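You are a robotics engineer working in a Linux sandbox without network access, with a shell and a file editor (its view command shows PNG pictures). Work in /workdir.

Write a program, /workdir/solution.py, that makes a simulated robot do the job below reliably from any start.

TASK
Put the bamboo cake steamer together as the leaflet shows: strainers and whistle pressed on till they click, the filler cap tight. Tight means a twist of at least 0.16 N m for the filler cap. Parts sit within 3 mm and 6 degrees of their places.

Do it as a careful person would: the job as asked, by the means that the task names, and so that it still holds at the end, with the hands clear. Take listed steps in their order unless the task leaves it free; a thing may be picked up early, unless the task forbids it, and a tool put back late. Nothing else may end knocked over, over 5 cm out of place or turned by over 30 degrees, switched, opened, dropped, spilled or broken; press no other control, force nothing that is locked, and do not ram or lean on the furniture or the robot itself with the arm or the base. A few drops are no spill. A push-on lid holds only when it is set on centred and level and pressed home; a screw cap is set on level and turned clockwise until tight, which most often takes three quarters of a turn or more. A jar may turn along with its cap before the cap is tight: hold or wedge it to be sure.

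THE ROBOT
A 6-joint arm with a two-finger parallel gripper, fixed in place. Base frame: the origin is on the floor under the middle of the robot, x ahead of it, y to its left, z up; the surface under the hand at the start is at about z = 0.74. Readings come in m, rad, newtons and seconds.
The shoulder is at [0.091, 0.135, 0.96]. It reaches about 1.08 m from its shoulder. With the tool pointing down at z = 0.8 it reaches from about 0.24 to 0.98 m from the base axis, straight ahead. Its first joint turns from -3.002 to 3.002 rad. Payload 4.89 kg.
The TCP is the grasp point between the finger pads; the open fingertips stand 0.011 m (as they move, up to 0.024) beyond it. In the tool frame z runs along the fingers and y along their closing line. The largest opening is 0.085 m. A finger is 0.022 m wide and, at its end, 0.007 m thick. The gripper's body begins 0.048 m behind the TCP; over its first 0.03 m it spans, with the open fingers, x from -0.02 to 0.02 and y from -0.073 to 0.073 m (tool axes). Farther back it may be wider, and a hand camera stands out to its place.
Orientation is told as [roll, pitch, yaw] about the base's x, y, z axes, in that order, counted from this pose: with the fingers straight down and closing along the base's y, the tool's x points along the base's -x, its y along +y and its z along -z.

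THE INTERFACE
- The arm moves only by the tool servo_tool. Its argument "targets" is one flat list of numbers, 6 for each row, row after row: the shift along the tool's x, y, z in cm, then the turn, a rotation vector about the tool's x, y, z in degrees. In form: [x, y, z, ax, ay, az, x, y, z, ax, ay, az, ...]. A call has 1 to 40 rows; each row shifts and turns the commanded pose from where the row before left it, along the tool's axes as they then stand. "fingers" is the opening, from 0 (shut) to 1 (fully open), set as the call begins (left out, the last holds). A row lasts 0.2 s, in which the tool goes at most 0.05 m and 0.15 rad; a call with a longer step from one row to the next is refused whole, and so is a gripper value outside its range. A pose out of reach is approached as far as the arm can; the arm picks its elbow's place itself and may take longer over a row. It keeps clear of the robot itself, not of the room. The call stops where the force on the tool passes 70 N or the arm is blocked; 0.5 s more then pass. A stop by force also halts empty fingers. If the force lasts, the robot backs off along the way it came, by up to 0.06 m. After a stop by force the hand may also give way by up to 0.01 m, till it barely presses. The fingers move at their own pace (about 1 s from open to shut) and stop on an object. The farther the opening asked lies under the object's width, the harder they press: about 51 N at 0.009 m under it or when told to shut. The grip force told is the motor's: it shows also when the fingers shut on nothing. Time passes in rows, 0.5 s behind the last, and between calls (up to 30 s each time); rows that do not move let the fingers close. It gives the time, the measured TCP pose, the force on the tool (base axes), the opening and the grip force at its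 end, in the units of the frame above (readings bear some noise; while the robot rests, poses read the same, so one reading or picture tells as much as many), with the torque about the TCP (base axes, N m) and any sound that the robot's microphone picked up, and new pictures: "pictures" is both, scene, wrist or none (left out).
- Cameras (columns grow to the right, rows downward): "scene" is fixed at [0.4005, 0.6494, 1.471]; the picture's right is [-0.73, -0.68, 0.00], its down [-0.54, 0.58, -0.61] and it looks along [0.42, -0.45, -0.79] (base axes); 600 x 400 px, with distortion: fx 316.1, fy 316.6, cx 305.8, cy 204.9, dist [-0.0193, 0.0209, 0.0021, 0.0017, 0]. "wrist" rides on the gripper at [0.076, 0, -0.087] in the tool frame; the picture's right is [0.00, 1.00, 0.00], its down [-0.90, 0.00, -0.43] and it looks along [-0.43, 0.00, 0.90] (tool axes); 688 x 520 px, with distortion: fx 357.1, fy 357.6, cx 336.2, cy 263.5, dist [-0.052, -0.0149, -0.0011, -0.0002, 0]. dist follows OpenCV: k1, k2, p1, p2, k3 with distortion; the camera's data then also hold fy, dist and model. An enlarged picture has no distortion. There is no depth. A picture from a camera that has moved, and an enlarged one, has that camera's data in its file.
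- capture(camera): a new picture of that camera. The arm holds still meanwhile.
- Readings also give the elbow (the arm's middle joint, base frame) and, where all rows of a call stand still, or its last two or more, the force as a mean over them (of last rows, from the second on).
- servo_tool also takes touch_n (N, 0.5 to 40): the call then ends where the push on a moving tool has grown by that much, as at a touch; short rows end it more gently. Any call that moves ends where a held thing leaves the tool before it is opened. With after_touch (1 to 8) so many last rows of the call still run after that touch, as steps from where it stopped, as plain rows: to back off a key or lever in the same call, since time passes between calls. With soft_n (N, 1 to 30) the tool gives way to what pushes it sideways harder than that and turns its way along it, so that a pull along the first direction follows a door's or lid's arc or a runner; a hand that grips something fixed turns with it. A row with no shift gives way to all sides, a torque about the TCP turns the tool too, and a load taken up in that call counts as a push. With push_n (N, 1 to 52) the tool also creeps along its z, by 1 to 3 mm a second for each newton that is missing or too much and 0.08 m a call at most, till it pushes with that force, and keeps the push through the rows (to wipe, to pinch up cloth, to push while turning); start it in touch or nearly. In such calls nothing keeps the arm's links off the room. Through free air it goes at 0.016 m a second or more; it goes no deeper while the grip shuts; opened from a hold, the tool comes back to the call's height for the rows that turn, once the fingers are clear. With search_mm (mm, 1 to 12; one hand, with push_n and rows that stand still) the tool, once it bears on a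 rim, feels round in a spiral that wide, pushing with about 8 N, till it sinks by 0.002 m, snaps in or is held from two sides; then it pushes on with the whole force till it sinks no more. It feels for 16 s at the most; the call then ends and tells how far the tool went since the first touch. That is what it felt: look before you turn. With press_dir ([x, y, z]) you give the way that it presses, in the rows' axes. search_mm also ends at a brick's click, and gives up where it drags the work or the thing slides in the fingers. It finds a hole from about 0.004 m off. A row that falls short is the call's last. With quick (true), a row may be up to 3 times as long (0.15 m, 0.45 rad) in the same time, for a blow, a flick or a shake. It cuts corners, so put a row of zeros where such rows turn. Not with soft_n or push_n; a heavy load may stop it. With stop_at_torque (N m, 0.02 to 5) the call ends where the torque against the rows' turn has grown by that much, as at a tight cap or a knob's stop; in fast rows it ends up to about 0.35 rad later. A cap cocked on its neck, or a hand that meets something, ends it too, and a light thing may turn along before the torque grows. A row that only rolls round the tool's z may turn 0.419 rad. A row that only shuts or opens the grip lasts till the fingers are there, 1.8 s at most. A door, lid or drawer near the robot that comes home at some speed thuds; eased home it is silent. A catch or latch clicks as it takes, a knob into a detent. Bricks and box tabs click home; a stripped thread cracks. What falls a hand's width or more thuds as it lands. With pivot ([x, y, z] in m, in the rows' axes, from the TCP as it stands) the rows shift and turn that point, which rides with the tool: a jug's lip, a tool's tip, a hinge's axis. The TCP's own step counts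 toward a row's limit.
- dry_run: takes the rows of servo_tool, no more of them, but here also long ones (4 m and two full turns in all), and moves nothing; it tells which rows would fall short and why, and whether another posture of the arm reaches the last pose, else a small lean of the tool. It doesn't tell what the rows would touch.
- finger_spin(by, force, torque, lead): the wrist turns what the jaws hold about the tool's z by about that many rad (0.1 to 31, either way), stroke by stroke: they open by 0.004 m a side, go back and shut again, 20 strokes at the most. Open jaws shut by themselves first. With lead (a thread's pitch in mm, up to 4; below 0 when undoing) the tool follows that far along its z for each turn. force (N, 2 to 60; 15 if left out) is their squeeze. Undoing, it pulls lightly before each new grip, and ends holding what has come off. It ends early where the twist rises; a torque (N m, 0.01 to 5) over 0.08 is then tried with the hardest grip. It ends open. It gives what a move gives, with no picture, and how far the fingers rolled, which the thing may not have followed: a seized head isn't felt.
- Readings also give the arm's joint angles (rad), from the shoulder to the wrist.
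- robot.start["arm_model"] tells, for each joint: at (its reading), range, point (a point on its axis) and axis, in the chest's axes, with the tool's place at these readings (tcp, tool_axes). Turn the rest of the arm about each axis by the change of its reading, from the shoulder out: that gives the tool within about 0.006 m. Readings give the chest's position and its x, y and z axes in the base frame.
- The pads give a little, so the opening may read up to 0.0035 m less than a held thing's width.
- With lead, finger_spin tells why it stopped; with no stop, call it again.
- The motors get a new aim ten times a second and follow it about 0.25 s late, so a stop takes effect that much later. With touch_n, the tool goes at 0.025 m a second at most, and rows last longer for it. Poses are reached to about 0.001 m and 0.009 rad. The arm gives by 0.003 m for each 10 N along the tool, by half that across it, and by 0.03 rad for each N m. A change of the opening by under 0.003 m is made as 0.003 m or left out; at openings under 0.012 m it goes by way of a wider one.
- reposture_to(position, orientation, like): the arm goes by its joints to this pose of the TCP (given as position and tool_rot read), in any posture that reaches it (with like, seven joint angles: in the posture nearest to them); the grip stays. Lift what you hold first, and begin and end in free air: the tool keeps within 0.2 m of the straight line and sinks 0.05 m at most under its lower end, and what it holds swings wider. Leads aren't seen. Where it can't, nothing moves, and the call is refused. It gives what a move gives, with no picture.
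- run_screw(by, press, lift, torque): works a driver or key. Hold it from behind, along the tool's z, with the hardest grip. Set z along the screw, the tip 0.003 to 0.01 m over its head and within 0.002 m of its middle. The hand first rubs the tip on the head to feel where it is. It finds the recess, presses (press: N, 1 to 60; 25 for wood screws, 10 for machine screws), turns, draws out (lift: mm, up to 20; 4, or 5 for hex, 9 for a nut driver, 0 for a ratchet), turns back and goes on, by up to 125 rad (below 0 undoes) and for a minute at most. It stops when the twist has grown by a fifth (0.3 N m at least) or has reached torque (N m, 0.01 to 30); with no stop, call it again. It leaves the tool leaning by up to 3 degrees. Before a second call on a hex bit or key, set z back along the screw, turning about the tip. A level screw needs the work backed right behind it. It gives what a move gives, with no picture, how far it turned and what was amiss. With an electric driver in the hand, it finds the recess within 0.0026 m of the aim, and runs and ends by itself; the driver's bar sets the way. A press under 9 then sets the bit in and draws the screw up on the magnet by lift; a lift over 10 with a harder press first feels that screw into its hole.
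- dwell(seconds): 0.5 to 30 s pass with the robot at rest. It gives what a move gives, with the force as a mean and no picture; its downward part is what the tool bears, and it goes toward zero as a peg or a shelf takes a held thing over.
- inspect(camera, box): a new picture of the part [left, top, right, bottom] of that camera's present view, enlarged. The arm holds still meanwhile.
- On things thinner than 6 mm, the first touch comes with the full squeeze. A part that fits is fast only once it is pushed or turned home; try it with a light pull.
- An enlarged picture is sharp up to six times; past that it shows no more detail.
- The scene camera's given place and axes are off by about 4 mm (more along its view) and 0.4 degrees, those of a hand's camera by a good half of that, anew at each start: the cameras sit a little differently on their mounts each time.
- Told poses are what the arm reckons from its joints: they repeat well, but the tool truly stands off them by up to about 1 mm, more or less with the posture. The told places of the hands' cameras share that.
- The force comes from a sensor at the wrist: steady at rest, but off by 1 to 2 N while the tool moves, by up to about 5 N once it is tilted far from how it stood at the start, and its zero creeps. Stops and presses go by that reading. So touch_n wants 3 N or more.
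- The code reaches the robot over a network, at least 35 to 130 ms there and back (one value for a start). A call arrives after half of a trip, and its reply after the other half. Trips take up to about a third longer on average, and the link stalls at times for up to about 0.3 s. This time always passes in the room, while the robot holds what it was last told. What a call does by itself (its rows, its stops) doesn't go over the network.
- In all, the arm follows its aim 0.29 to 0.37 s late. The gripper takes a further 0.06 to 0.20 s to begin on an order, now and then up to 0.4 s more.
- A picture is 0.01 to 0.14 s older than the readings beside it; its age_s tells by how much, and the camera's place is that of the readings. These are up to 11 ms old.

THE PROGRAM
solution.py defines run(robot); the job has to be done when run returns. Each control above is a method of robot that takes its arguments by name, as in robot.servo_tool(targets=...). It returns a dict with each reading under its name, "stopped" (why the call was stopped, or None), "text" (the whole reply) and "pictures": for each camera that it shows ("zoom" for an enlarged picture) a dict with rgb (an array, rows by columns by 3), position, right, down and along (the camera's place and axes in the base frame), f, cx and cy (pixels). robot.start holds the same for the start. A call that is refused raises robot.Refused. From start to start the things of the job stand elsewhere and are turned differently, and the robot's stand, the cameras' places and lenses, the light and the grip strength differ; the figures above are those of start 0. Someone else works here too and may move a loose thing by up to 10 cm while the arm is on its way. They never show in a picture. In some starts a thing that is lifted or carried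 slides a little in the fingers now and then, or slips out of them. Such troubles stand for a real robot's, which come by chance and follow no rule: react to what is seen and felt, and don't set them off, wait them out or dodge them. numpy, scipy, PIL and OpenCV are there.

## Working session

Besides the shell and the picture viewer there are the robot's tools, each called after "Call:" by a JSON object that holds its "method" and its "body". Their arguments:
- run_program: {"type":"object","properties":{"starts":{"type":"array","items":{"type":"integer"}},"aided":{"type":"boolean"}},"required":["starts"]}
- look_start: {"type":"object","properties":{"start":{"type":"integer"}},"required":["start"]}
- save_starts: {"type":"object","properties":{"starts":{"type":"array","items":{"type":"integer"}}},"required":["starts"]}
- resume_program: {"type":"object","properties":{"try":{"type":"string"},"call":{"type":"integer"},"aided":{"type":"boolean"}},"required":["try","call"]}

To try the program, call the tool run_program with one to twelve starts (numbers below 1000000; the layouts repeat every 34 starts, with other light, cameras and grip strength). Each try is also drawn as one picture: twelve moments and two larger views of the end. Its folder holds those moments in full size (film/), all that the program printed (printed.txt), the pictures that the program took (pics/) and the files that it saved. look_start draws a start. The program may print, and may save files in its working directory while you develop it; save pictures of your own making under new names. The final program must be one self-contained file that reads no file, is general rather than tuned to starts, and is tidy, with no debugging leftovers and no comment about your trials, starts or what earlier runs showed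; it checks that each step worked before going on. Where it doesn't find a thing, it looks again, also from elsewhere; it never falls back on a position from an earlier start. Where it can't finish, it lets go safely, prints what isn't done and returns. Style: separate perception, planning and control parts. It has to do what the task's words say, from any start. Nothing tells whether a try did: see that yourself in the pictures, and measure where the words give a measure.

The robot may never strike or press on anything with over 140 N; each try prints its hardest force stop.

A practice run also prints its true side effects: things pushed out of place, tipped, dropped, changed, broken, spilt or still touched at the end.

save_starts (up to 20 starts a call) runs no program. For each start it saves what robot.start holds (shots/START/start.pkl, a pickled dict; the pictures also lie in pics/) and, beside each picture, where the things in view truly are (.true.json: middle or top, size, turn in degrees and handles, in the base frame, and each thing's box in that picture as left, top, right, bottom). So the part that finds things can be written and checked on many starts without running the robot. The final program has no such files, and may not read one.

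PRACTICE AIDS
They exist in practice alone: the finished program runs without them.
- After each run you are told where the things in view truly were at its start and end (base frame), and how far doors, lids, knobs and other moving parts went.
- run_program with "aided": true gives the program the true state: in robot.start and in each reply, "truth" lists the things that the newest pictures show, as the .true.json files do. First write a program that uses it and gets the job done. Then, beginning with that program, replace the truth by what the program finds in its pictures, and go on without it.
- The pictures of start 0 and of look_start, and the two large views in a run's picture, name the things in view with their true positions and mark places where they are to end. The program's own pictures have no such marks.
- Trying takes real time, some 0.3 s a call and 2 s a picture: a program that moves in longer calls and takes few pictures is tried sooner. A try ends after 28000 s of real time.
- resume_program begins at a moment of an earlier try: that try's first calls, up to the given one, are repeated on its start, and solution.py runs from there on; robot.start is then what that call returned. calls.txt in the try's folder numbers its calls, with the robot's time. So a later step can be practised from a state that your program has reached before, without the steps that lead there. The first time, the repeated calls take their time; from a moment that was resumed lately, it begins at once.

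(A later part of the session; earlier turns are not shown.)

```bash
cd /workdir; cat src/c_planning.py
```

```text
# ======================================================================================
# Planning
# ======================================================================================

SPINS = turn("z", np.arange(0, 360, 7.5) * DEG)
HEIGHT_WEIGHT = 2.5      # heights are known better than places, so a gap below counts for more
TRAVEL_FLOOR = TABLE_Z + TALL_TUBE.height + 15 * MM
FURNITURE_TOP = TABLE_Z + 0.32
SURVEY_HEIGHT = TABLE_Z + 0.42
SAG = 20 * MM            # room that is left under a carried part, in case it slides in the fingers


class Kinematics:
    """The arm in closed form, in the coordinates (swing, radius, height, pitch, side, roll).

    Swing and roll are its first and last joint, radius is how far out the forearm ends,
    height is the TCP's, pitch and side are how the tool leans outwards and sideways.
    """

    def __init__(self, start):
        model = start["arm_model"]
        points, axes = np.array(model["point"]), np.array(model["axis"])
        self.base = points[0] + start["chest position"]
        self.offset = dot(points[5] - points[0], axes[1])
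        self.upper = np.linalg.norm(np.cross(points[3] - points[1], axes[1]))
        self.fore = np.linalg.norm(np.cross(points[4] - points[3], axes[1]))
        self.link = abs(dot(points[6] - points[5], axes[5]))
        self.tool = dot(model["tcp"] - points[5], axes[6])
        self.reach = self.upper + self.fore - 11 * MM
        self.roll_limit = model["range"][6][1] - 4 * DEG

    @staticmethod
    def _directions(swing, pitch):
        zero = np.zeros_like(swing)
        out = np.stack([np.cos(swing), np.sin(swing), zero], axis=-1)
        across = np.stack([-np.sin(swing), np.cos(swing), zero], axis=-1)
        back = -np.cos(pitch)[..., None] * out - np.sin(pitch)[..., None] * UP
        return out, across, back

    def coordinates(self, poses):
        x_tool, z_tool = poses[..., :3, 0], poses[..., :3, 2]
        wrist = poses[..., :3, 3] - self.tool * z_tool - self.base
        span = np.maximum(np.hypot(wrist[..., 0], wrist[..., 1]), self.offset)
        swing = np.arctan2(wrist[..., 1], wrist[..., 0]) - np.arcsin(self.offset / span)
        pitch = np.arctan2(z_tool[..., 0] * np.cos(swing) + z_tool[..., 1] * np.sin(swing), -z_tool[..., 2])
        out, across, back = self._directions(swing, pitch)
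        side = np.arcsin(np.clip(dot(z_tool, across), -1, 1))
        roll = np.arctan2(dot(x_tool, np.cross(z_tool, back)), dot(x_tool, back))
        return np.stack([swing, dot(wrist + self.link * back, out), poses[..., 2, 3], pitch, side, roll], axis=-1)

    def poses(self, coordinates):
        swing, radius, height, pitch, side, roll = np.moveaxis(np.asarray(coordinates, float), -1, 0)
        out, across, back = self._directions(swing, pitch)
        z_tool = np.cos(side)[..., None] * np.cross(back, across) + np.sin(side)[..., None] * across
        x_tool = np.cos(roll)[..., None] * back + np.sin(roll)[..., None] * np.cross(z_tool, back)
        tcp = self.base + radius[..., None] * out + self.offset * across - self.link * back + self.tool * z_tool
        tcp[..., 2] = height
        poses = np.tile(np.eye(4), np.shape(swing) + (1, 1))
        poses[..., :3, :] = np.stack([x_tool, np.cross(z_tool, x_tool), z_tool, tcp], axis=-1)
        return poses

    def _rise(self, coordinates):
        """Height of the forearm's end over the shoulder."""
        height, pitch, side = (coordinates[..., i] for i in (2, 3, 4))
        return height + self.tool * np.cos(side) * np.cos(pitch) - self.link * np.sin(pitch) - self.base[2]

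    def slack(self, coordinates):
        """How much farther the arm could stretch."""
        return self.reach - np.hypot(coordinates[..., 1], self._rise(coordinates))

    def reachable(self, coordinates):
        swing, radius, _, pitch, side, roll = np.moveaxis(coordinates, -1, 0)
        clear_of_stand = radius > np.where(self._rise(coordinates) > 0.02, 0.17, 0.28)
        return ((self.slack(coordinates) >= 0) & clear_of_stand & (abs(roll) < self.roll_limit)
                & (abs(swing) < 105 * DEG) & (pitch > -58 * DEG) & (pitch < 66 * DEG) & (abs(side) < 58 * DEG))

    def within_reach(self, coordinates):
        """The same coordinates, with the arm drawn in as far as it has to be."""
        coordinates = np.array(coordinates)
        widest = np.sqrt(np.maximum(self.reach ** 2 - self._rise(coordinates) ** 2, 0))
        coordinates[..., 1] = np.minimum(coordinates[..., 1], widest)
        return coordinates

    def arm_balls(self, coordinates):
        """Middles of balls, 5 cm in radius, that cover the wrist and the forearm."""
        radius, rise = coordinates[..., 1], self._rise(coordinates)
        out, across, back = self._directions(coordinates[..., 0], coordinates[..., 3])
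        span = np.hypot(radius, rise)
        bend = np.arccos(np.clip((span ** 2 + self.upper ** 2 - self.fore ** 2) / (2 * span * self.upper), -1, 1))
        slope = (np.arctan2(rise, radius) + bend)[..., None]
        elbow = self.base + self.upper * (np.cos(slope) * out + np.sin(slope) * UP)
        end = self.base + radius[..., None] * out + rise[..., None] * UP
        balls = [end + share * (elbow - end) for share in (0.15, 0.3, 0.45, 0.6)]
        balls += [end + share * self.offset * across for share in (-0.1, 0.25, 0.6, 1.0)]
        balls += [end + self.offset * across - share * self.link * back for share in (-0.6, 0.5, 1.0)]
        return np.stack(balls, axis=-2)


class Obstacles:
    """The scene as upright prisms, so that the way straight up from a free pose is free."""

    def __init__(self, scene):
        self.scene = scene
        parts = scene.loose + scene.strays + (scene.fixtures() if scene.boiler is not None else [])
        self.posts = [post for part in parts for post in self._posts(part)]

    @staticmethod
    def _posts(part):
        shape = part.shape
        if tilt_of(part.pose) < 20 * DEG:
            tops = {radius: shape.heights[shape.radii >= radius].max() for radius in (shape.radius, 5 * MM)}
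            narrow = shape.radii[shape.heights > tops[shape.radius] + 4.4 * MM]
            corners = [(shape.radius, tops[shape.radius] + 4 * MM), (narrow.max(), shape.height)] \
                if len(narrow) else [(shape.radius, shape.height)]
            return [(*part.pose[:2, 3], radius, part.pose[2, 3] + top) for radius, top in corners]
        along = transform(part.pose, np.outer(np.linspace(0.15, 0.85, 3) * shape.height, UP))
        top = transform(part.pose, shape.rings(8).reshape(-1, 3))[:, 2].max()
        return [(x, y, shape.radius + 3 * MM, top) for x, y, _ in along]

    def gaps(self, middles, radii):
        """The least gap between the balls and each obstacle; the furniture comes first."""
        def prism(aside, top):
            aside, above = aside - radii, HEIGHT_WEIGHT * (middles[..., 2] - radii - top)
            return np.maximum(aside, above).min(axis=-1)

        plan, boiler = self.scene.floor_plan, self.scene.boiler
        gaps = [prism(plan.to_furniture(middles) if plan else np.inf, FURNITURE_TOP)]
        if boiler is not None:
            beyond = abs((middles[..., :2] - boiler[:2, 3]) @ boiler[:2, :2]) - DECK_HALF
            gaps.append(prism(beyond.max(axis=-1), DECK_Z))
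        for x, y, radius, top in self.posts:
            gaps.append(prism(np.hypot(middles[..., 0] - x, middles[..., 1] - y) - radius, top))
        return np.stack(gaps, axis=-1)


@dataclass
class Grip:
    """The tool's pose in the frame of a part, and the part's width between the pads."""
    pose: np.ndarray
    width: float
    cost: float = 0.0


@dataclass
class Transfer:
    """A way to move a part to a goal in one grip, with the tool's poses at the start and at the end."""
    goal: np.ndarray
    grip: Grip
    pick: np.ndarray
    place: np.ndarray
    opening: float
    cost: float


@lru_cache(maxsize=None)
def side_grip(shape, hold, lean, tilts, shallow=False):
    """A grip across the axis, leaning from it about the closing line, or None.

    The pads get as long a hold as they can while they stay off the support with the part
    resting at each of the tilts. A shallow grip gives up some of that hold for reach.
    """
    attitude, width = turn("y", lean) @ FINGERS_DOWN, shape.width(hold)
    tip = fingertip(width)
    x, z = np.meshgrid(np.arange(-35, 35.1, 0.5) * MM, np.arange(hold[0] - 0.03, hold[1] + 0.03, 0.5 * MM))
    tcps = np.stack([x.ravel(), np.zeros(x.size), z.ravel()], axis=-1)
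    pad = np.array([(side * PAD_HALF_WIDTH, 0, along) for side in (-1, 1) for along in (tip, tip - PAD_LENGTH)])
    corners = transform(attitude, pad)
    allowed = np.full(len(tcps), True)
    if min(tilts) < 60 * DEG or hold[2] > 5 * MM:
        allowed &= tcps[:, 2] + corners[:, 2].min() >= hold[2]
    for tilt in tilts:
        up = np.array([np.copysign(np.sin(tilt), lean), 0, np.cos(tilt)])
        allowed &= tcps @ up + (corners @ up).min() + shape.foot_height(tilt) >= 2.5 * MM
    tcps = tcps[allowed]
    if not len(tcps):
        return None
    on_pad = (np.outer(np.linspace(hold[0], hold[1], 20), UP) - tcps[:, None]) @ attitude[:3, :3]
    inside = np.minimum.reduce([PAD_HALF_WIDTH - abs(on_pad[..., 0]), tip - on_pad[..., 2],
                                on_pad[..., 2] - tip + PAD_LENGTH])
    lengths = np.clip(inside / (3 * MM), 0, 1).mean(axis=1) * (hold[1] - hold[0])
    best = np.argmax(lengths + 0.05 * np.maximum(inside, 0).mean(axis=1))
    if lengths[best] < (6 * MM if tilts[0] < 110 * DEG else 2.9 * MM):  # less will do to turn a part over
        return None
    if shallow:
        depths = tcps @ (attitude[:3, 2] * (1, 0, 0.5))
        best = np.argmin(np.where(lengths >= min(0.6 * lengths[best], 7 * MM), depths, np.inf))
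    cost = 2 * abs(abs(lean) - tilts[-1]) + 3 * np.exp(-lengths[best] / (8 * MM))
    return Grip(shift(*tcps[best]) @ attitude, width, cost)


def end_grip(shape):
    """A grip on both ends of a lying part."""
    pose = shift(fingertip(shape.height) - 3 * MM, 0, shape.height / 2) @ turn("y", np.pi / 2)
    return Grip(pose @ turn("z", np.pi / 2) @ FINGERS_DOWN, shape.height, 3.0 if shape.height < 0.06 else 6.0)


def grips(shape, tilts, shallow=False):
    """The grips in which a part may go from the first tilt to the second, the best first."""
    leans = [lean * DEG for lean in range(-180, 180, 5)
             if all(abs(abs(lean * DEG) - tilt) < 61 * DEG for tilt in tilts)]
    found = [side_grip(shape, hold, lean, tilts, shallow) for hold in shape.holds for lean in leans]
    if all(abs(np.cos(tilt)) < 0.2 for tilt in tilts) and shape.height < MAX_GAP - 4 * MM:
        found.append(end_grip(shape))
    return sorted(filter(None, found), key=lambda grip: grip.cost)


def eased(start, end, steps):
    """Points from start to end that begin and end slowly, no farther apart than 1 / steps."""
    ramp = np.array([0.25, 0.6])
    speeds = np.concatenate([ramp, np.ones(max(int(np.ceil(steps - 2 * ramp.sum())), 0)), ramp[::-1]])
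    return start + np.outer(np.cumsum(speeds) / speeds.sum(), end - start)


class Planner:
    def __init__(self, kinematics, scene):
        self.kinematics = kinematics
        self.scene = scene
        self.failures = []   # poses of the tool in which a part could not be picked up
        self.raked = []      # where the fingertips have begun to rake

    def _balls(self, poses, coordinates, gap, load=None):
        hand, arm = hand_balls(min(gap, MAX_GAP)), self.kinematics.arm_balls(coordinates)
        middles, radii = [transform(poses, hand[:, :3]), arm], [hand[:, 3], np.full(arm.shape[-2], 0.05)]
        if load is not None:
            rings = load.shape.rings(8).reshape(-1, 3)
            middles.append(transform(poses @ load.pose, rings) - SAG * UP)
            radii.append(np.zeros(len(rings)))
        return np.concatenate(middles, axis=-2), np.concatenate(radii)

    def costs(self, poses, gap, obstacles, headroom=0.0, load=None, floor=TABLE_Z + 1.5 * MM):
        """How awkward each pose is; infinite where it is out of reach or too tight."""
        coordinates = self.kinematics.coordinates(poses)
        raised = coordinates + [0, 0, headroom, 0, 0, 0]
        usable = self.kinematics.reachable(coordinates) & self.kinematics.reachable(raised)
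        costs = np.full(len(poses), np.inf)
        if usable.any():
            coordinates, raised = coordinates[usable], raised[usable]
            middles, radii = self._balls(poses[usable], coordinates, gap, load)
            gaps = obstacles.gaps(middles, radii)
            free = (gaps.min(axis=-1) > 3 * MM) & ((middles[..., 2] - radii).min(axis=-1) > floor)
            slack = np.minimum(self.kinematics.slack(coordinates), self.kinematics.slack(raised))
            cost = (4 * np.exp(-np.maximum(gaps, 0) / (8 * MM)).sum(axis=-1) + np.exp(-slack / (8 * MM))
                    + 0.05 * abs(coordinates[:, 5]))
            costs[usable] = np.where(free, cost, np.inf)
        return costs

    def best_pose(self, part_poses, grip, gap, obstacles, headroom):
        """The parts are round, so the hand may stand at any spin about their axis."""
        poses = np.vstack([part_pose @ SPINS @ grip for part_pose in part_poses])
        costs = self.costs(poses, gap, obstacles, headroom)
        camera_low = np.maximum(-poses[:, 2, 0], 0)
        costs += 0.5 * camera_low + 8 * abs(poses[:, 2, 1])
        for failure in self.failures:
            costs += 6 * (abs(poses - failure) < [0.4, 0.4, 0.4, 0.03]).all(axis=(1, 2))
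        best = np.argmin(costs)
        return poses[best], costs[best]

    def transfer(self, part, goal):
        """The best way to take the part to the goal pose in one grip, or None."""
        obstacles, best = Obstacles(self.scene.without(part)), None
        starts = [part.pose, part.reversed_pose] if part.shape.reversible and part.lying else [part.pose]
        for grip in grips(part.shape, tuple(round(tilt_of(pose), 2) for pose in (part.pose, goal))):
            if best is not None and grip.cost > best.cost:
                break
            place, place_cost = self.best_pose([goal], grip.pose, grip.width + 12 * MM, obstacles, 35 * MM)
            for play, play_cost in ((20 * MM, 0.0), (11 * MM, 1.0)) if np.isfinite(place_cost) else ():
                opening = min(grip.width + play, MAX_GAP)
                pick, pick_cost = self.best_pose(starts, grip.pose, opening, obstacles, TRAVEL_FLOOR - TABLE_Z)
                cost = grip.cost + place_cost + pick_cost + play_cost
                if np.isfinite(cost) and (best is None or cost < best.cost):
                    best = Transfer(goal, grip, pick, place, opening, cost)
        return best

    def adjusted(self, transfer, part, before):
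        """The same transfer for a part that was found a little off; None if it is no longer free."""
        motion = shift(*(part.pose[:3, 3] - before[:3, 3]))
        if part.lying:
            motion = part.pose @ np.linalg.inv(before)
        pick = motion @ transfer.pick
        if np.isfinite(self.costs(pick[None], transfer.opening, Obstacles(self.scene.without(part)))[0]):
            return replace(transfer, pick=pick)
        return None

    def placing(self, goal, load, width, like):
        """The tool's pose that brings the held part to the goal, as much as may be like the one given."""
        poses = goal @ SPINS @ np.linalg.inv(load.pose)
        costs = self.costs(poses, width + 12 * MM, Obstacles(self.scene), 35 * MM)
        costs += np.linalg.norm(poses[:, :3, :3] - like[:3, :3], axis=(1, 2))
        if not np.isfinite(costs.min()):
            raise Setback(f"the {load.shape.name} cannot be set down as it is held")
        return poses[np.argmin(costs)]

    def pressing(self, top):
        """The most upright pose in which the shut fingertips bear on the middle of a part's top."""
        for lean in np.array([0, 4, -4, 8, -8, 12, -12, 16, -16, 24, -24]) * DEG:
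            grip = turn("y", lean) @ FINGERS_DOWN @ shift(np.sign(lean) * PAD_HALF_WIDTH, 0, -fingertip(0.0))
            pose, cost = self.best_pose([shift(z=5 * MM) @ top], grip, 0.0, Obstacles(self.scene), 0.02)
            if np.isfinite(cost):
                return shift(z=-5 * MM) @ pose
        raise Setback("there is no room to press")

    def free_spots(self, part=None, count=4):
        """Open places on the table within easy reach, the most open first."""
        cells = FloorPlan.cells(TABLE_Z)[::5, ::5].reshape(-1, 3)
        span = np.linalg.norm(cells[:, :2] - self.kinematics.base[:2], axis=1)
        cells = cells[(span > 0.4) & (span < 0.8) & (self.scene.floor_plan.to_edge(cells) > 0.07)]
        room = Obstacles(self.scene.without(part)).gaps(cells[:, None], np.zeros(1)).min(axis=-1)
        room = np.minimum(room, self.scene.floor_plan.to_edge(cells))
        spots = []
        for cell in cells[np.argsort(-room)][:np.count_nonzero(room > 0.045)]:
            if len(spots) < count and all(np.linalg.norm(cell - spot) > 0.1 for spot in spots):
                spots.append(cell)
        return spots

    def parking(self, load, width):
        """A resting pose on a free spot for the held part, and the tool's pose that goes with it."""
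        shape, obstacles, spots = load.shape, Obstacles(self.scene), self.free_spots()
        for drop, tilt, spot in product((0.0, 6 * MM, 15 * MM), shape.rests + shape.rocks, spots):
            rests = [shape.resting(*spot + drop * UP, tilt, yaw * DEG) for yaw in range(0, 360, 45)]
            place, cost = self.best_pose(rests, np.linalg.inv(load.pose), width + 12 * MM, obstacles, 0.1)
            if np.isfinite(cost):
                return shift(z=-drop) @ place @ load.pose, place
        raise Setback(f"there is no place to set the {shape.name} down")

    def can_grip(self, part, obstacles):
        tilt = round(tilt_of(part.pose), 2)
        picks = (self.best_pose([part.pose], grip.pose, grip.width + 11 * MM, obstacles, TRAVEL_FLOOR - TABLE_Z)
                 for grip in grips(part.shape, (tilt, tilt)))
        return any(np.isfinite(cost) for _, cost in picks)

    def ways_out(self, part, obstacles):
        """Short, free ways along which a part may be pushed, as (direction, length, cost of the place it gets to)."""
        support = self.scene.support_under(part.middle)
        for direction, length in product(SPINS[::3, :3, 0], (0.03, 0.05, 0.08)):
            path = np.append(part.middle[:2], support + 0.01) + np.outer(np.linspace(0, length, 5), direction)
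            room = obstacles.gaps(path[:, None], np.zeros(1))[:, 2 if support == DECK_Z else 0:].min(axis=-1)
            room = np.minimum(room, 0.06)
            stays = (self.scene.support_under(path[-1], -0.02) == support
                     and self.scene.floor_plan.to_edge(path[-1]) > 0.05)
            if stays and (room >= min(room[0], part.shape.radius) - 2 * MM).all():
                handy = self.can_grip(Part(part.shape, shift(*(length - 0.01) * direction) @ part.pose), obstacles)
                span = np.linalg.norm(path[-1, :2] - self.kinematics.base[:2])
                yield direction, length, 10 * (not handy) - 200 * room[-1] + 20 * length + 150 * max(span - 0.95, 0)

    def raking(self, parts):
        """The shut hand's poses at the start and the end of a stroke that draws one of the parts into the open.

        The fingertips come down behind the part, or as far back on it as there is room for.
        """
        leans = np.outer([1, -1], [0, 15, 30, 35, 40, 45]).ravel() * DEG
        attitudes = np.vstack([SPINS[::2] @ turn("y", lean) @ FINGERS_DOWN
                               @ shift(np.sign(lean) * PAD_HALF_WIDTH, 0, -fingertip(0.0)) for lean in np.unique(leans)])
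        best = (np.inf, None, None, None)
        for part in parts:
            obstacles, support = Obstacles(self.scene.without(part)), self.scene.support_under(part.middle)
            low_on_it = 1.2 * (part.middle[2] - support)
            holds = ((1.9, 5 * MM, 0), (1.2, 5 * MM, 2), (0.6, low_on_it, 8), (-0.2, low_on_it, 16))
            for (direction, length, way_cost), (back, height, cost) in product(self.ways_out(part, obstacles), holds):
                tip = np.append(part.middle[:2], support + height) - back * part.shape.radius * direction
                cost += way_cost + 8 * sum(np.linalg.norm(tip - earlier) < 0.01 for earlier in self.raked)
                if cost < best[0]:
                    starts = shift(*tip) @ attitudes
                    costs = cost + 2 + 2 * starts[:, 2, 2]
                    for share in (0.0, 1.0, 0.5):
                        free = np.isfinite(costs)
                        costs[free] += self.costs(shift(*share * length * direction) @ starts[free], 0.0, obstacles, 0.08)
                    if costs.min() < best[0]:
                        best = costs.min(), tip, starts[np.argmin(costs)], length * direction
        _, tip, start, way = best
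        if start is None:
            raise Setback(f"there is no way to get at the {parts[0].shape.name}")
        self.raked.append(tip)
        return start, shift(*way) @ start

    def detour(self, part, goal):
        """A transfer to a free spot from where the part is easier to take to the goal.

        Returns the transfer, the pose that the part is left in and the cost of the whole way.
        """
        shape, best = part.shape, (None, None, np.inf)
        onward = Planner(self.kinematics, self.scene.without(part))
        attitudes = [(tilt, yaw * DEG) for tilt in shape.rests + shape.rocks if tilt < tilt_of(part.pose) + 10 * DEG
                     for yaw in (range(0, 360, 45) if 0 < tilt < np.pi else [0])]
        for spot in self.free_spots(part):
            for tilt, yaw in attitudes:
                release = shape.resting(*spot, tilt, yaw)
                rest = release if tilt in shape.rests else shape.resting(*spot)
                first = self.transfer(part, release)
                if first is None or first.cost >= best[2]:
                    continue
                second = onward.transfer(Part(shape, rest), goal)
                cost = first.cost + (second.cost if second else 15 + 3 * tilt_of(rest))
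                if cost < best[2]:
                    best = first, rest, cost
        return best

    def next_move(self, parts, goal):
        """The handiest of the parts, how to move it next, and where that leaves it if not at the goal.

        There is no transfer if none of them can be gripped.
        """
        options = sorted(((part, self.transfer(part, goal)) for part in parts),
                         key=lambda option: option[1].cost if option[1] else np.inf)
        for part, direct in options:
            if direct is None or direct.cost > 5.5:
                first, rest, cost = self.detour(part, goal)
                if first is not None and (direct is None or cost < direct.cost):
                    return part, first, rest
            if direct is not None:
                return part, direct, None
        return parts[0], None, None

    def survey_arcs(self, stagger):
        """Poses on three arcs round the robot from which the camera looks steeply down."""
        arcs = []
        for radius, pitch, roll, spacing in ((0.52, -10, 0, 36), (0.33, -22, 0, 48), (0.63, 17, 168, 26)):
            swings = (np.arange(-5, 5) + (0.5 if stagger else 0.0)) * spacing * DEG
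            arc = np.array([[swing, radius, SURVEY_HEIGHT, pitch * DEG, 0.0, roll * DEG] for swing in swings])
            arcs.append(list(self.kinematics.poses(arc[self.kinematics.reachable(arc)])))
        return arcs

    def viewpoint(self, target, ranges, like, gap, load=None):
        """A pose from which the hand's camera looks steeply down on the target.

        Of those that are free, it is the one that differs least from the pose `like`.
        """
        ray = np.array([-0.1, 0.0, 1.0]) / np.hypot(0.1, 1.0)
        leans = turn("y", np.array([0, 15, 30, 45]) * DEG) @ FINGERS_DOWN
        attitudes = np.concatenate([like[None], (SPINS[::2, None] @ leans).reshape(-1, 4, 4)])
        wanted, obstacles = self.kinematics.coordinates(like), Obstacles(self.scene)
        for reach in ranges:
            poses = attitudes.copy()
            poses[:, :3, 3] = target - poses[:, :3, :3] @ (CAMERA_PLACE + reach * ray)
            steepness = -(poses[:, :3, :3] @ ray)[:, 2]
            costs = self.costs(poses, gap, obstacles, load=load, floor=TRAVEL_FLOOR) + 6 * (1 - steepness)
            costs += abs(self.kinematics.coordinates(poses) - wanted)[:, 3:].sum(axis=-1)
            if np.isfinite(costs.min()):
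                return poses[np.argmin(costs)]
        return None

    def stroke(self, part_pose, shape):
        """Tool poses along the longest clockwise turn that the hand can give an upright part."""
        angles = np.arange(0, -720, -6) * DEG
        for lean in np.array([0, 10, -10, 20, -20, 30, -30]) * DEG:
            grip = side_grip(shape, shape.holds[0], lean, (0.0,))
            poses = part_pose @ turn("z", angles) @ grip.pose
            usable = np.isfinite(self.costs(poses, grip.width + 16 * MM, Obstacles(self.scene), 30 * MM))
            runs = np.split(np.arange(len(poses)), np.flatnonzero(np.diff(usable)) + 1)
            run = max((run for run in runs if usable[run[0]]), key=len, default=[])
            if len(run) > 16:
                return poses[run[1:-1]]
        raise Setback(f"there is no room to turn the {shape.name}")

    def leg(self, start, end):
        """Coordinates along a straight leg, one for each servo row."""
        fine = self.kinematics.poses(np.linspace(start, end, 21))
        length = np.linalg.norm(np.diff(fine[:, :3, 3], axis=0), axis=-1).max() * 20
        angle = Rotation.from_matrix(np.swapaxes(fine[:-1, :3, :3], 1, 2) @ fine[1:, :3, :3]).magnitude().max() * 20
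        if length < 0.1 * MM and angle < 0.1 * DEG:
            return np.zeros((0, 6))
        return self.kinematics.within_reach(eased(start, end, max(length / 0.04, angle / 0.13)))

    def route(self, start, goal, gap, load=None):
        """Tool poses that go up, across at the lowest safe height, and down to the goal."""
        a, b = self.kinematics.coordinates(np.stack([start, goal]))
        obstacles = Obstacles(self.scene)
        for lift in np.arange(0, 0.45, 0.015):
            over_a, over_b = a.copy(), b.copy()
            over_a[2], over_b[2] = np.maximum([a[2], b[2]], min(a[2], b[2]) + lift)
            over_a, over_b = self.kinematics.within_reach([over_a, over_b])
            for tuck in (0.0, 0.08, 0.2):
                middle = (over_a + over_b) / 2 - [0, tuck, 0, 0, 0, 0]
                corners = [over_a, middle, over_b] if tuck else [over_a, over_b]
                across = np.vstack([np.linspace(p, q, 24) for p, q in zip(corners, corners[1:])])
                across = self.kinematics.within_reach(across)
                middles, radii = self._balls(self.kinematics.poses(across), across, gap, load)
                gaps = obstacles.gaps(middles, radii)
                margins = np.full(gaps.shape[-1], 0.03)
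                margins[0] = min(0.03, gaps[0, 0] - 3 * MM, gaps[-1, 0] - 3 * MM)
                if (middles[..., 2] - radii).min() < TRAVEL_FLOOR - MM or (gaps[:, 1:] < margins[1:]).any():
                    break
                if (gaps >= margins).all() and middle[1] > 0.15:
                    corners = [a] + corners + [b]
                    return self.kinematics.poses(np.vstack([self.leg(p, q) for p, q in zip(corners, corners[1:])]))
        raise Setback("there is no free way for the arm")
```

```bash
cd /workdir; cat src/e_job.py src/d_control.py
```

```text
# ======================================================================================
# The job
# ======================================================================================

TIGHT = 0.24             # N m; half as much again as the job asks for
PATIENCE = 15            # setbacks for each step; a vain search counts as four


class Job:
    def __init__(self, robot):
        self.arm = Arm(robot)
        self.scene = Scene()
        self.kinematics = Kinematics(robot.start)
        self.planner = Planner(self.kinematics, self.scene)
        self.mount_error = np.eye(4)
        self.load = None     # the part in the hand, with its pose in the tool frame
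        self.width = 0.0     # of that part between the pads
        self.sweeps = 0
        self.begun = set()
        self.done = []

    # ---- moving and looking -------------------------------------------------------------

    def travel(self, goal, opening=None):
        for _ in range(3):
            route = self.planner.route(self.arm.aim, goal, max(self.arm.gap, opening or 0), self.load)
            stopped = self.arm.follow(route, opening, rest=2)
            self.check_hold()
            if stopped not in (None, FELL_SHORT):
                raise Setback(f"the hand was stopped on its way: {stopped}")
            if not stopped or distance(self.arm.pose, goal) < 0.01:
                break
        self.arm.settle(goal)

    def lowest_point(self, pose, gap):
        balls = hand_balls(gap)
        return (transform(pose, balls[:, :3])[:, 2] - balls[:, 3]).min()

    def withdraw(self, clear_of):
        """Lifts the hand until all of it is over this height."""
        start = self.kinematics.coordinates(self.arm.aim)
        lift = clear_of + 8 * MM - self.lowest_point(self.arm.aim, self.arm.gap)
        if lift > 0:
            way = eased(start, start + [0, 0, lift, 0, 0, 0], lift / 0.012)
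            self.arm.follow(self.kinematics.poses(self.kinematics.within_reach(way)))

    def look(self):
        return View(self.arm.picture(), self.arm.pose, self.arm.gap, self.mount_error, self.load)

    def look_at(self, target, ranges, like=None, opening=None):
        like = self.arm.aim if like is None else like
        pose = self.planner.viewpoint(target, ranges, like, opening or self.arm.gap, self.load)
        if pose is None:
            raise Setback("there is no place to look from")
        self.travel(pose, opening)
        return self.look()

    def rolled(self, place, roll):
        """The hand upright over this place, with its last joint at the given angle."""
        coordinates = self.kinematics.coordinates(shift(*place) @ FINGERS_DOWN)
        coordinates[5] = roll * DEG
        return self.kinematics.poses(coordinates)

    def go_high(self):
        here = self.kinematics.coordinates(self.arm.aim)
        here[1:] = min(here[1], 0.6), SURVEY_HEIGHT, 0.0, 0.0, np.clip(here[5], -160 * DEG, 160 * DEG)
        self.travel(self.kinematics.poses(here))

    def sweep(self):
        """Pictures of the whole table, taken along arcs as far as the table is seen to go."""
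        self.go_high()
        self.arm.set_fingers(MAX_GAP)
        views = [self.look()]
        self.sweeps += 1
        for pending in self.planner.survey_arcs(stagger=self.sweeps % 2 == 0):
            while True:
                outline = table_outline(views)
                ahead = [i for i, pose in enumerate(pending)
                         if cv2.pointPolygonTest(outline, transform(pose, CAMERA_PLACE[None])[0, :2], True) > -0.1]
                if not ahead:
                    break
                self.travel(pending.pop(min(ahead, key=lambda i: distance(pending[i], self.arm.aim))))
                views.append(self.look())
        return views

    def survey(self):
        """Finds everything anew. The first time, the boiler also shows how the camera truly sits."""
        views = self.sweep()
        read_scene(views, self.scene)
        calibrated = not np.array_equal(self.mount_error, np.eye(4))
        if calibrated and not self.scene.missing():
            return
        deck = self.scene.boiler[:3, 3]
        close = [self.look_at(deck, (reach, 0.4), self.rolled(deck, roll)) for roll, reach in
                 ((160, 0.30), (80, 0.24), (0, 0.34), (0, 0.22), (-80, 0.24), (-160, 0.24))]
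        if not calibrated:
            self.mount_error = calibrate(close, self.scene)
            self.scene.floor_plan = None
            for view in views + close:
                view.pose = view.told @ self.mount_error
        read_scene(views + close, self.scene)

    def review(self, spot):
        """Looks at a place on the boiler and notes which parts are truly on it."""
        stack = [step for step in STEPS if step.spot == spot and step in self.begun]
        believed = [step for step in stack if step in self.scene.mounted]
        top = self.scene.place(spot, max([step.home + step.shape.height for step in believed], default=0.0))[:3, 3]
        found = None
        for like in (self.arm.aim, self.rolled(top, 90), self.rolled(top, -90)):
            view = self.look_at(top, (0.2, 0.25, 0.3), like, opening=0.06)
            self.locate_boiler(view)
            for count in range(len(stack), 0, -1):
                if in_place(view, self.scene, stack[count - 1]):
                    found = max(found or [], stack[:count], key=len)
                    break
            if len(found or []) >= len(believed):
                break
        found = found or []
        self.scene.mounted = [step for step in self.scene.mounted if step not in stack] + found
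        self.done = [step for step in self.done if step in self.scene.mounted]

    def locate_boiler(self, view):
        for span in (5 * MM, 18 * MM):
            boiler, match = fit_boiler(view, self.scene, span)
            if match > 0.3:
                self.scene.boiler = boiler
                return
        raise Setback("the boiler is not where it was")

    def find_again(self, part, from_here=True):
        """The part as it lies now, seen from where the hand is or else from farther off."""
        for ranges, radius in [(None, 0.13)] * from_here + [((0.24, 0.3, 0.36), 0.15), ((0.4, 0.34), 0.22)]:
            view = self.look_at(part.middle, ranges, opening=0.07) if ranges else self.look()
            seen = [other for other in refresh(view, self.scene, part.middle, radius) if other.shape is part.shape]
            unchanged = [other for other in seen if np.linalg.norm(other.middle - part.middle) < 0.02]
            if unchanged or (seen and self.scene.spare(part.shape) >= 0 and part not in self.scene.loose):
                found = min(seen, key=lambda other: np.linalg.norm(other.middle - part.middle))
                found.pose = right_way_round(view, found, part.pose[:3, 2])
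                return found
        raise Setback(f"the {part.shape.name} is not where it was")

    # ---- picking up and putting down ----------------------------------------------------

    def hover_over(self, transfer):
        """The pose straight above the grip at which the hand is clear of all loose parts."""
        lift = max(TRAVEL_FLOOR - self.lowest_point(transfer.pick, transfer.opening), 0.05)
        return shift(z=lift) @ transfer.pick

    def approach(self, part, transfer):
        """Goes over the part for a last look. Returns the part, and the transfer if that still holds."""
        self.travel(self.hover_over(transfer), transfer.opening)
        found = self.find_again(part)
        same = distance(found.pose, part.pose) < 8 * MM and dot(found.pose[:3, 2], part.pose[:3, 2]) > 0.97
        return found, self.planner.adjusted(transfer, found, part.pose) if same else None

    def pick_up(self, part, transfer):
        hover = self.hover_over(transfer)
        if distance(self.arm.aim, hover) < 0.015 and abs(self.arm.gap - transfer.opening) < 4 * MM \
                and np.allclose(self.arm.aim[:3, :3], hover[:3, :3], atol=0.3):
            self.arm.slide(hover, rest=1)
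        else:
            self.travel(hover, transfer.opening)
        if self.arm.slide(transfer.pick, step=5 * MM, touch_n=5, rest=1):
            self.arm.slide(hover)
            raise Setback(f"the hand met something on its way down to the {part.shape.name}")
        held = np.linalg.inv(self.arm.pose) @ part.pose
        self.arm.set_fingers(0.0)
        if abs(self.arm.gap - transfer.grip.width) > 3.5 * MM:
            self.arm.set_fingers(max(transfer.opening, self.arm.gap + 8 * MM))
            self.arm.slide(hover)
            raise Setback(f"the fingers did not close on the {part.shape.name}")
        self.planner.failures.clear()
        self.scene.loose.remove(part)
        planned = np.linalg.inv(transfer.grip.pose)
        off = (Part(part.shape, held).middle - Part(part.shape, planned).middle) * (1, 0, 1)
        self.load, self.width = Part(part.shape, shift(*off) @ planned), transfer.grip.width
        self.arm.slide(hover, step=0.015)
        self.check_hold()

    def holding(self):
        return self.load is not None and abs(self.arm.gap - self.width) < 4 * MM

    def check_hold(self):
        if self.load is not None and not self.holding():
            name, self.load = self.load.shape.name, None
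            raise Setback(f"the {name} has slipped out of the fingers")

    def let_go(self, clear_of):
        self.arm.ease_off()
        self.arm.set_fingers(self.width + 12 * MM)
        self.load = None
        self.withdraw(clear_of)

    def put_down(self, rest, place):
        self.travel(shift(z=TRAVEL_FLOOR - TABLE_Z) @ place)
        self.arm.slide(shift(z=0.035) @ place, rest=1)
        self.arm.slide(shift(z=-6 * MM) @ place, step=1.5 * MM, touch_n=3)
        self.check_hold()
        self.scene.loose.append(Part(self.load.shape, rest))
        self.let_go(TRAVEL_FLOOR)

    def rake(self, parts):
        """Draws one of the parts, which cannot be gripped where they lie, into the open with the shut fingertips."""
        start, end = self.planner.raking(parts)
        self.travel(shift(z=max(TRAVEL_FLOOR - self.lowest_point(start, 0.0), 0.06)) @ start, 0.0)
        self.arm.slide(shift(z=0.04) @ start, touch_n=4, rest=1)
        on_top = self.arm.slide(start, step=1.5 * MM, touch_n=3)
        for step in np.tile((end - start)[:3, 3] / 16, (4, 1)):
            poses = [shift(*count * step) @ self.arm.aim for count in range(1, 5)]
            stopped = self.arm.bear_down(4, poses, rest=0) if on_top else self.arm.follow(poses, touch_n=8)
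            if stopped or np.linalg.norm(self.arm.force[:2]) > 8:
                break
        self.withdraw(TRAVEL_FLOOR)

    def candidates(self, shape):
        """The loose parts of this shape; those that are in the way on the deck, if there are any."""
        for stray in list(self.scene.strays):
            view = self.look_at(stray.middle, (0.22, 0.26, 0.32), opening=0.07)
            self.scene.strays.remove(stray)
            if not any(distance(part.pose, stray.pose) < 0.04 for part in refresh(view, self.scene, stray.middle, 0.1)):
                self.scene.strays.append(stray)
        parts = [part for part in self.scene.loose if part.shape is shape]
        if self.scene.strays and not parts:
            self.rake(self.scene.strays[:1])
            raise Setback(f"something that may be the {shape.name} had to be raked into the open")
        if not parts:
            raise Lost(f"no {shape.name} is in sight")
        return [part for part in parts if self.scene.support_under(part.middle) == DECK_Z] or parts

    def fetch(self, step):
        """Takes the handiest part for this step, by way of a free spot if it lies awkwardly.

        Returns the tool's pose at which the part will be in its place.
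        """
        examined, failures = [], self.planner.failures
        for _ in range(12):
            goal = self.scene.place(step.spot, step.home)
            parts = self.candidates(step.shape)
            part, transfer, rest = self.planner.next_move(parts, goal)
            awkward = [part] if transfer else parts
            unseen = [part for part in awkward if all(distance(part.pose, pose) > 0.03 for pose in examined)]
            if transfer and sum(distance(transfer.pick, pose) < 0.04 for pose in failures) < 3:
                failures.append(transfer.pick)  # till it has worked
                part, transfer = self.approach(part, transfer)
                if transfer is None:
                    failures.pop()
                    continue
                self.pick_up(part, transfer)
                if rest is None:
                    return transfer.place
                self.put_down(rest, transfer.place)
            elif unseen:
                examined.append(self.find_again(unseen[0], from_here=False).pose)
            else:
                failures.clear()
                self.rake(awkward)
                raise Setback(f"the {step.shape.name} had to be raked into the open")
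        raise Setback(f"the {step.shape.name} could not be brought into a handy place")

    # ---- fitting ------------------------------------------------------------------------

    def foot_height(self):
        """How high the foot of the held part is over the deck."""
        return (self.arm.pose @ self.load.pose)[2, 3] - DECK_Z

    def slide_on(self, step, place):
        """Sets the held part on its host and lets it down as far as it goes by a light push."""
        for _ in range(3):
            view = self.look_at(self.scene.place(step.spot, step.host.height)[:3, 3], (0.18, 0.21, 0.25, 0.3), place)
            self.load, match = fit_held(view, self.load)
            if match < 0.2:
                raise Setback(f"the {step.shape.name} has shifted in the fingers")
            view.held = [Part(step.shape, view.tool @ self.load.pose)]
            self.locate_boiler(view)
            place = self.planner.placing(self.scene.place(step.spot, step.home), self.load, self.width, place)
            over_rim = shift(z=step.host.height - step.home + 9 * MM) @ place
            self.travel(over_rim)
            self.arm.slide(shift(z=step.entered - step.home - 3 * MM) @ place, step=1.2 * MM, touch_n=4)
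            self.check_hold()
            if step.entered + 2.5 * MM < self.foot_height() < step.host.height - 2.5 * MM:
                self.arm.bear_down(10, rest=8)
            if self.foot_height() > step.entered + 2.5 * MM:
                self.arm.bear_down(9, search_mm=5)
            self.check_hold()
            if self.foot_height() < step.entered + 2.5 * MM:
                return
            self.arm.rise(0.02, step=4 * MM)
        raise Setback(f"the {step} does not slide on")

    def press_home(self, step):
        """Presses on the part's top with the shut fingertips: a lid lightly, the others till they click."""
        top = self.scene.place(step.spot, step.home + step.shape.height)
        press = self.planner.pressing(top)
        self.travel(shift(z=8 * MM) @ press, 0.0)
        touched = self.arm.slide(shift(z=-7 * MM) @ press, step=1.0 * MM, touch_n=4)
        clicked = False
        for newtons in () if not touched else (12,) if step.shape is LID else (14, 27, 40, 52):
            self.arm.bear_down(newtons)
            if clicked := self.arm.clicked:
                break
        proud = self.arm.pose[2, 3] - press[2, 3]
        self.withdraw(top[2, 3] + 0.01)
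        if not touched or (not clicked and abs(proud) > 2.5 * MM):
            raise Setback(f"the {step} is not down in its place")
        if not clicked and step.shape is not LID:
            raise Setback(f"the {step} did not click")

    def takes_the_twist(self, axis):
        """Turns the gripped cap on in small steps, as far as the wrist goes. Returns whether it is tight."""
        for _ in range(12):
            if self.arm.twist_about(axis[:3, 3]) >= TIGHT:
                return True
            onward = axis @ turn("z", -1.5 * DEG) @ np.linalg.inv(axis) @ self.arm.aim
            if not self.kinematics.reachable(self.kinematics.coordinates(onward)) or self.arm.follow([onward], rest=1):
                break
        return False

    def screw_tight(self, step):
        """Turns the cap clockwise, stroke by stroke, until it takes the twist."""
        axis = self.scene.place(step.spot)
        stroke = self.planner.stroke(axis, CAP)
        self.width = 2 * CAP.radius
        opening, height = self.width + 16 * MM, step.entered
        upright = stroke[0, 2, 2] < -0.999
        self.travel(shift(z=0.035) @ stroke[0], opening)
        for _ in range(16):
            poses = shift(z=max(height, 1.5 * MM)) @ stroke
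            self.arm.slide(poses[0], step=5 * MM, touch_n=6, rest=1)
            self.arm.tare()
            self.arm.set_fingers(0.0)
            if abs(self.arm.gap - self.width) > 3.5 * MM:
                raise Setback("the fingers did not close on the filler cap")
            began = self.arm.pose[2, 3]
            stopped = self.arm.bear_down(5, poses[1:], rest=0, stop_at_torque=0.12)
            height -= began - self.arm.pose[2, 3]
            if stopped and self.takes_the_twist(axis):
                self.let_go(DECK_Z + CAP.height + 0.01)
                return
            self.arm.ease_off()
            self.arm.set_fingers(opening)
            now = np.argmin([angle_between(pose, self.arm.aim) for pose in stroke])
            back = (shift(z=max(height, 1.5 * MM) + 2 * MM) @ stroke)[now::-3 if upright else -1]
            self.arm.slide(back[0])
            self.arm.follow(back[1:])
        raise Setback("the filler cap does not get tight")

    def mount(self, step):
        if step not in self.scene.mounted:
            self.begun.add(step)
            self.slide_on(step, self.fetch(step))
            if step.shape is CAP:
                self.arm.bear_down(6)
            self.scene.mounted.append(step)
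            self.let_go(DECK_Z + step.entered + step.shape.height)
        if step.shape is CAP:
            self.screw_tight(step)
        elif step.host is not STRAINER:
            self.press_home(step)
        self.review(step.spot)
        if step not in self.scene.mounted:
            raise Setback(f"the {step} is not seen in its place")
        self.done.append(step)

    # ---- the whole ----------------------------------------------------------------------

    def free_the_hand(self):
        """Sets down what is held, or else opens the fingers, and lifts the hand clear."""
        self.arm.ease_off()
        if self.holding():
            self.put_down(*self.planner.parking(self.load, self.width))
        elif self.arm.gap > 5 * MM:
            self.arm.set_fingers(self.arm.gap + 8 * MM)
        self.load = None
        self.withdraw(TRAVEL_FLOOR)

    def take_stock(self, step):
        """Looks at everything again, also at what may have been knocked off the boiler."""
        self.survey()
        known = set(self.scene.mounted)
        for spot in {step.spot} | {other.spot for other in known if other.host is STRAINER}:
            self.review(spot)
        if known != set(self.scene.mounted):
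            self.survey()

    def assemble(self):
        """Takes the steps in their order; after a setback it looks at everything again."""
        setbacks, uncertain = dict.fromkeys(STEPS, 0), False
        while True:
            step = next((step for step in STEPS if step not in self.done), STEPS[-1])
            try:
                if uncertain:
                    self.free_the_hand()
                    self.take_stock(step)
                    uncertain = False
                elif self.scene.floor_plan is None:
                    self.survey()
                elif step not in self.done:
                    self.mount(step)
                else:
                    for spot in [NECK_SPOT, WHISTLE_SPOT] + ROW_SPOTS:
                        self.review(spot)
                    if len(self.done) == len(STEPS):
                        return
                    raise Setback("a part has come out of its place")
            except Exception as setback:  # whatever went wrong, the way on is to look again
                print(f"{step}: {setback}")
                setbacks[step] += 4 if isinstance(setback, Lost) else 1
                uncertain = True
                if setbacks[step] >= PATIENCE:
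                    return

    def run(self):
        self.assemble()
        try:
            self.free_the_hand()
            self.go_high()
        except Exception as setback:
            print(f"While clearing the hand: {setback}")
        undone = [str(step) for step in STEPS if step not in self.done]
        print("Not done: " + ", ".join(undone) if undone else "The steamer is put together.")


def run(robot):
    Job(robot).run()

# ======================================================================================
# Control
# ======================================================================================

MAX_ROWS = 40
FELL_SHORT = "out of reach"


class Arm:
    """Turns poses into servo rows and keeps track of where the arm aims and what it feels."""

    def __init__(self, robot):
        self.robot = robot
        self._note(robot.start)
        self.aim = self.pose
        self.tare()

    def _note(self, reply):
        self.reply = reply
        self.pose = shift(*reply["position"])
        self.pose[:3, :3] = Rotation.from_euler("xyz", reply["tool_rot"]).as_matrix() @ FINGERS_DOWN[:3, :3]
        self.gap = reply["finger_gap"]

    def tare(self):
        """Takes the present force and torque, with the hand free and at rest, for zero."""
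        self._force_zero = np.array(self.reply["contact_force"])
        self._torque_zero = np.array(self.reply["moment"])

    @property
    def force(self):
        return self.reply["contact_force"] - self._force_zero

    def twist_about(self, point):
        """The clockwise twist that the hand gives about an upright axis through the point."""
        return (self.reply["moment"] - self._torque_zero + np.cross(self.pose[:3, 3] - point, self.force))[2]

    @property
    def clicked(self):
        return any(sound in str(self.reply.get("heard", "")) for sound in ("snap", "click"))

    def follow(self, poses, opening=None, rest=0, **options):
        """Goes through the poses, one a row, then rests. Returns why it stopped short, if it did."""
        poses = list(poses)
        poses += [poses[-1] if poses else self.aim] * rest
        if opening is not None:
            options["fingers"] = float(np.clip(opening / MAX_GAP, 0, 1))
        for first in range(0, len(poses), MAX_ROWS):
            chain = np.array([self.aim] + poses[first:first + MAX_ROWS])
            steps = np.linalg.inv(chain[:-1]) @ chain[1:]
            rows = np.hstack([steps[:, :3, 3] * 100, Rotation.from_matrix(steps[:, :3, :3]).as_rotvec() / DEG])
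            try:
                self._note(self.robot.servo_tool(targets=rows.round(5).ravel().tolist(), **options))
            except self.robot.Refused as refusal:
                raise Setback(f"a move was refused: {refusal}") from None
            stopped = self.reply["stopped"] or (FELL_SHORT if FELL_SHORT in self.reply["text"] else None)
            self.aim = self.pose if stopped or "push_n" in options else chain[-1]
            if stopped:
                return stopped
        return None

    def slide(self, goal, step=0.02, **options):
        """Goes straight to the goal, by at most `step` a row."""
        start = self.aim
        swing = Rotation.from_matrix(start[:3, :3].T @ goal[:3, :3]).as_rotvec()
        count = max(int(np.ceil(max(distance(start, goal) / step, np.linalg.norm(swing) / 0.12))), 1)
        shares = np.arange(1, count + 1)[:, None] / count
        poses = np.tile(np.eye(4), (count, 1, 1))
        poses[:, :3, :3] = start[:3, :3] @ Rotation.from_rotvec(shares * swing).as_matrix()
        poses[:, :3, 3] = start[:3, 3] + shares * (goal[:3, 3] - start[:3, 3])
        return self.follow(poses, **options)

    def settle(self, goal):
        """Lets the free hand come to rest, and makes up for what it then still lacks of the goal."""
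        for _ in range(4):
            if distance(self.pose, goal) < 1.0 * MM:
                break
            before = self.pose
            self.follow([], rest=1)
            if distance(self.pose, before) < 0.2 * MM:
                self.aim = self.pose
                self.slide(goal, rest=1)
        if distance(self.pose, goal) > 4 * MM or angle_between(self.pose, goal) > 3 * DEG:
            raise Setback("the hand did not arrive")
        self.tare()

    def rise(self, height, **options):
        return self.slide(shift(z=height) @ self.aim, **options)

    def set_fingers(self, opening):
        self.follow([], opening, rest=1)

    def bear_down(self, newtons, poses=(), rest=3, **options):
        """Pushes straight down with this force, however the tool leans."""
        down = (-UP @ self.aim[:3, :3]).round(4).tolist()
        return self.follow(poses, rest=rest, push_n=newtons, press_dir=down, **options)

    def ease_off(self):
        """Takes the load off whatever the hand bears on."""
        if self.force[2] > 3:
            self.rise(self.force[2] * 0.3 * MM)

    def picture(self):
        return self.robot.capture(camera="wrist")["pictures"]["wrist"]
```

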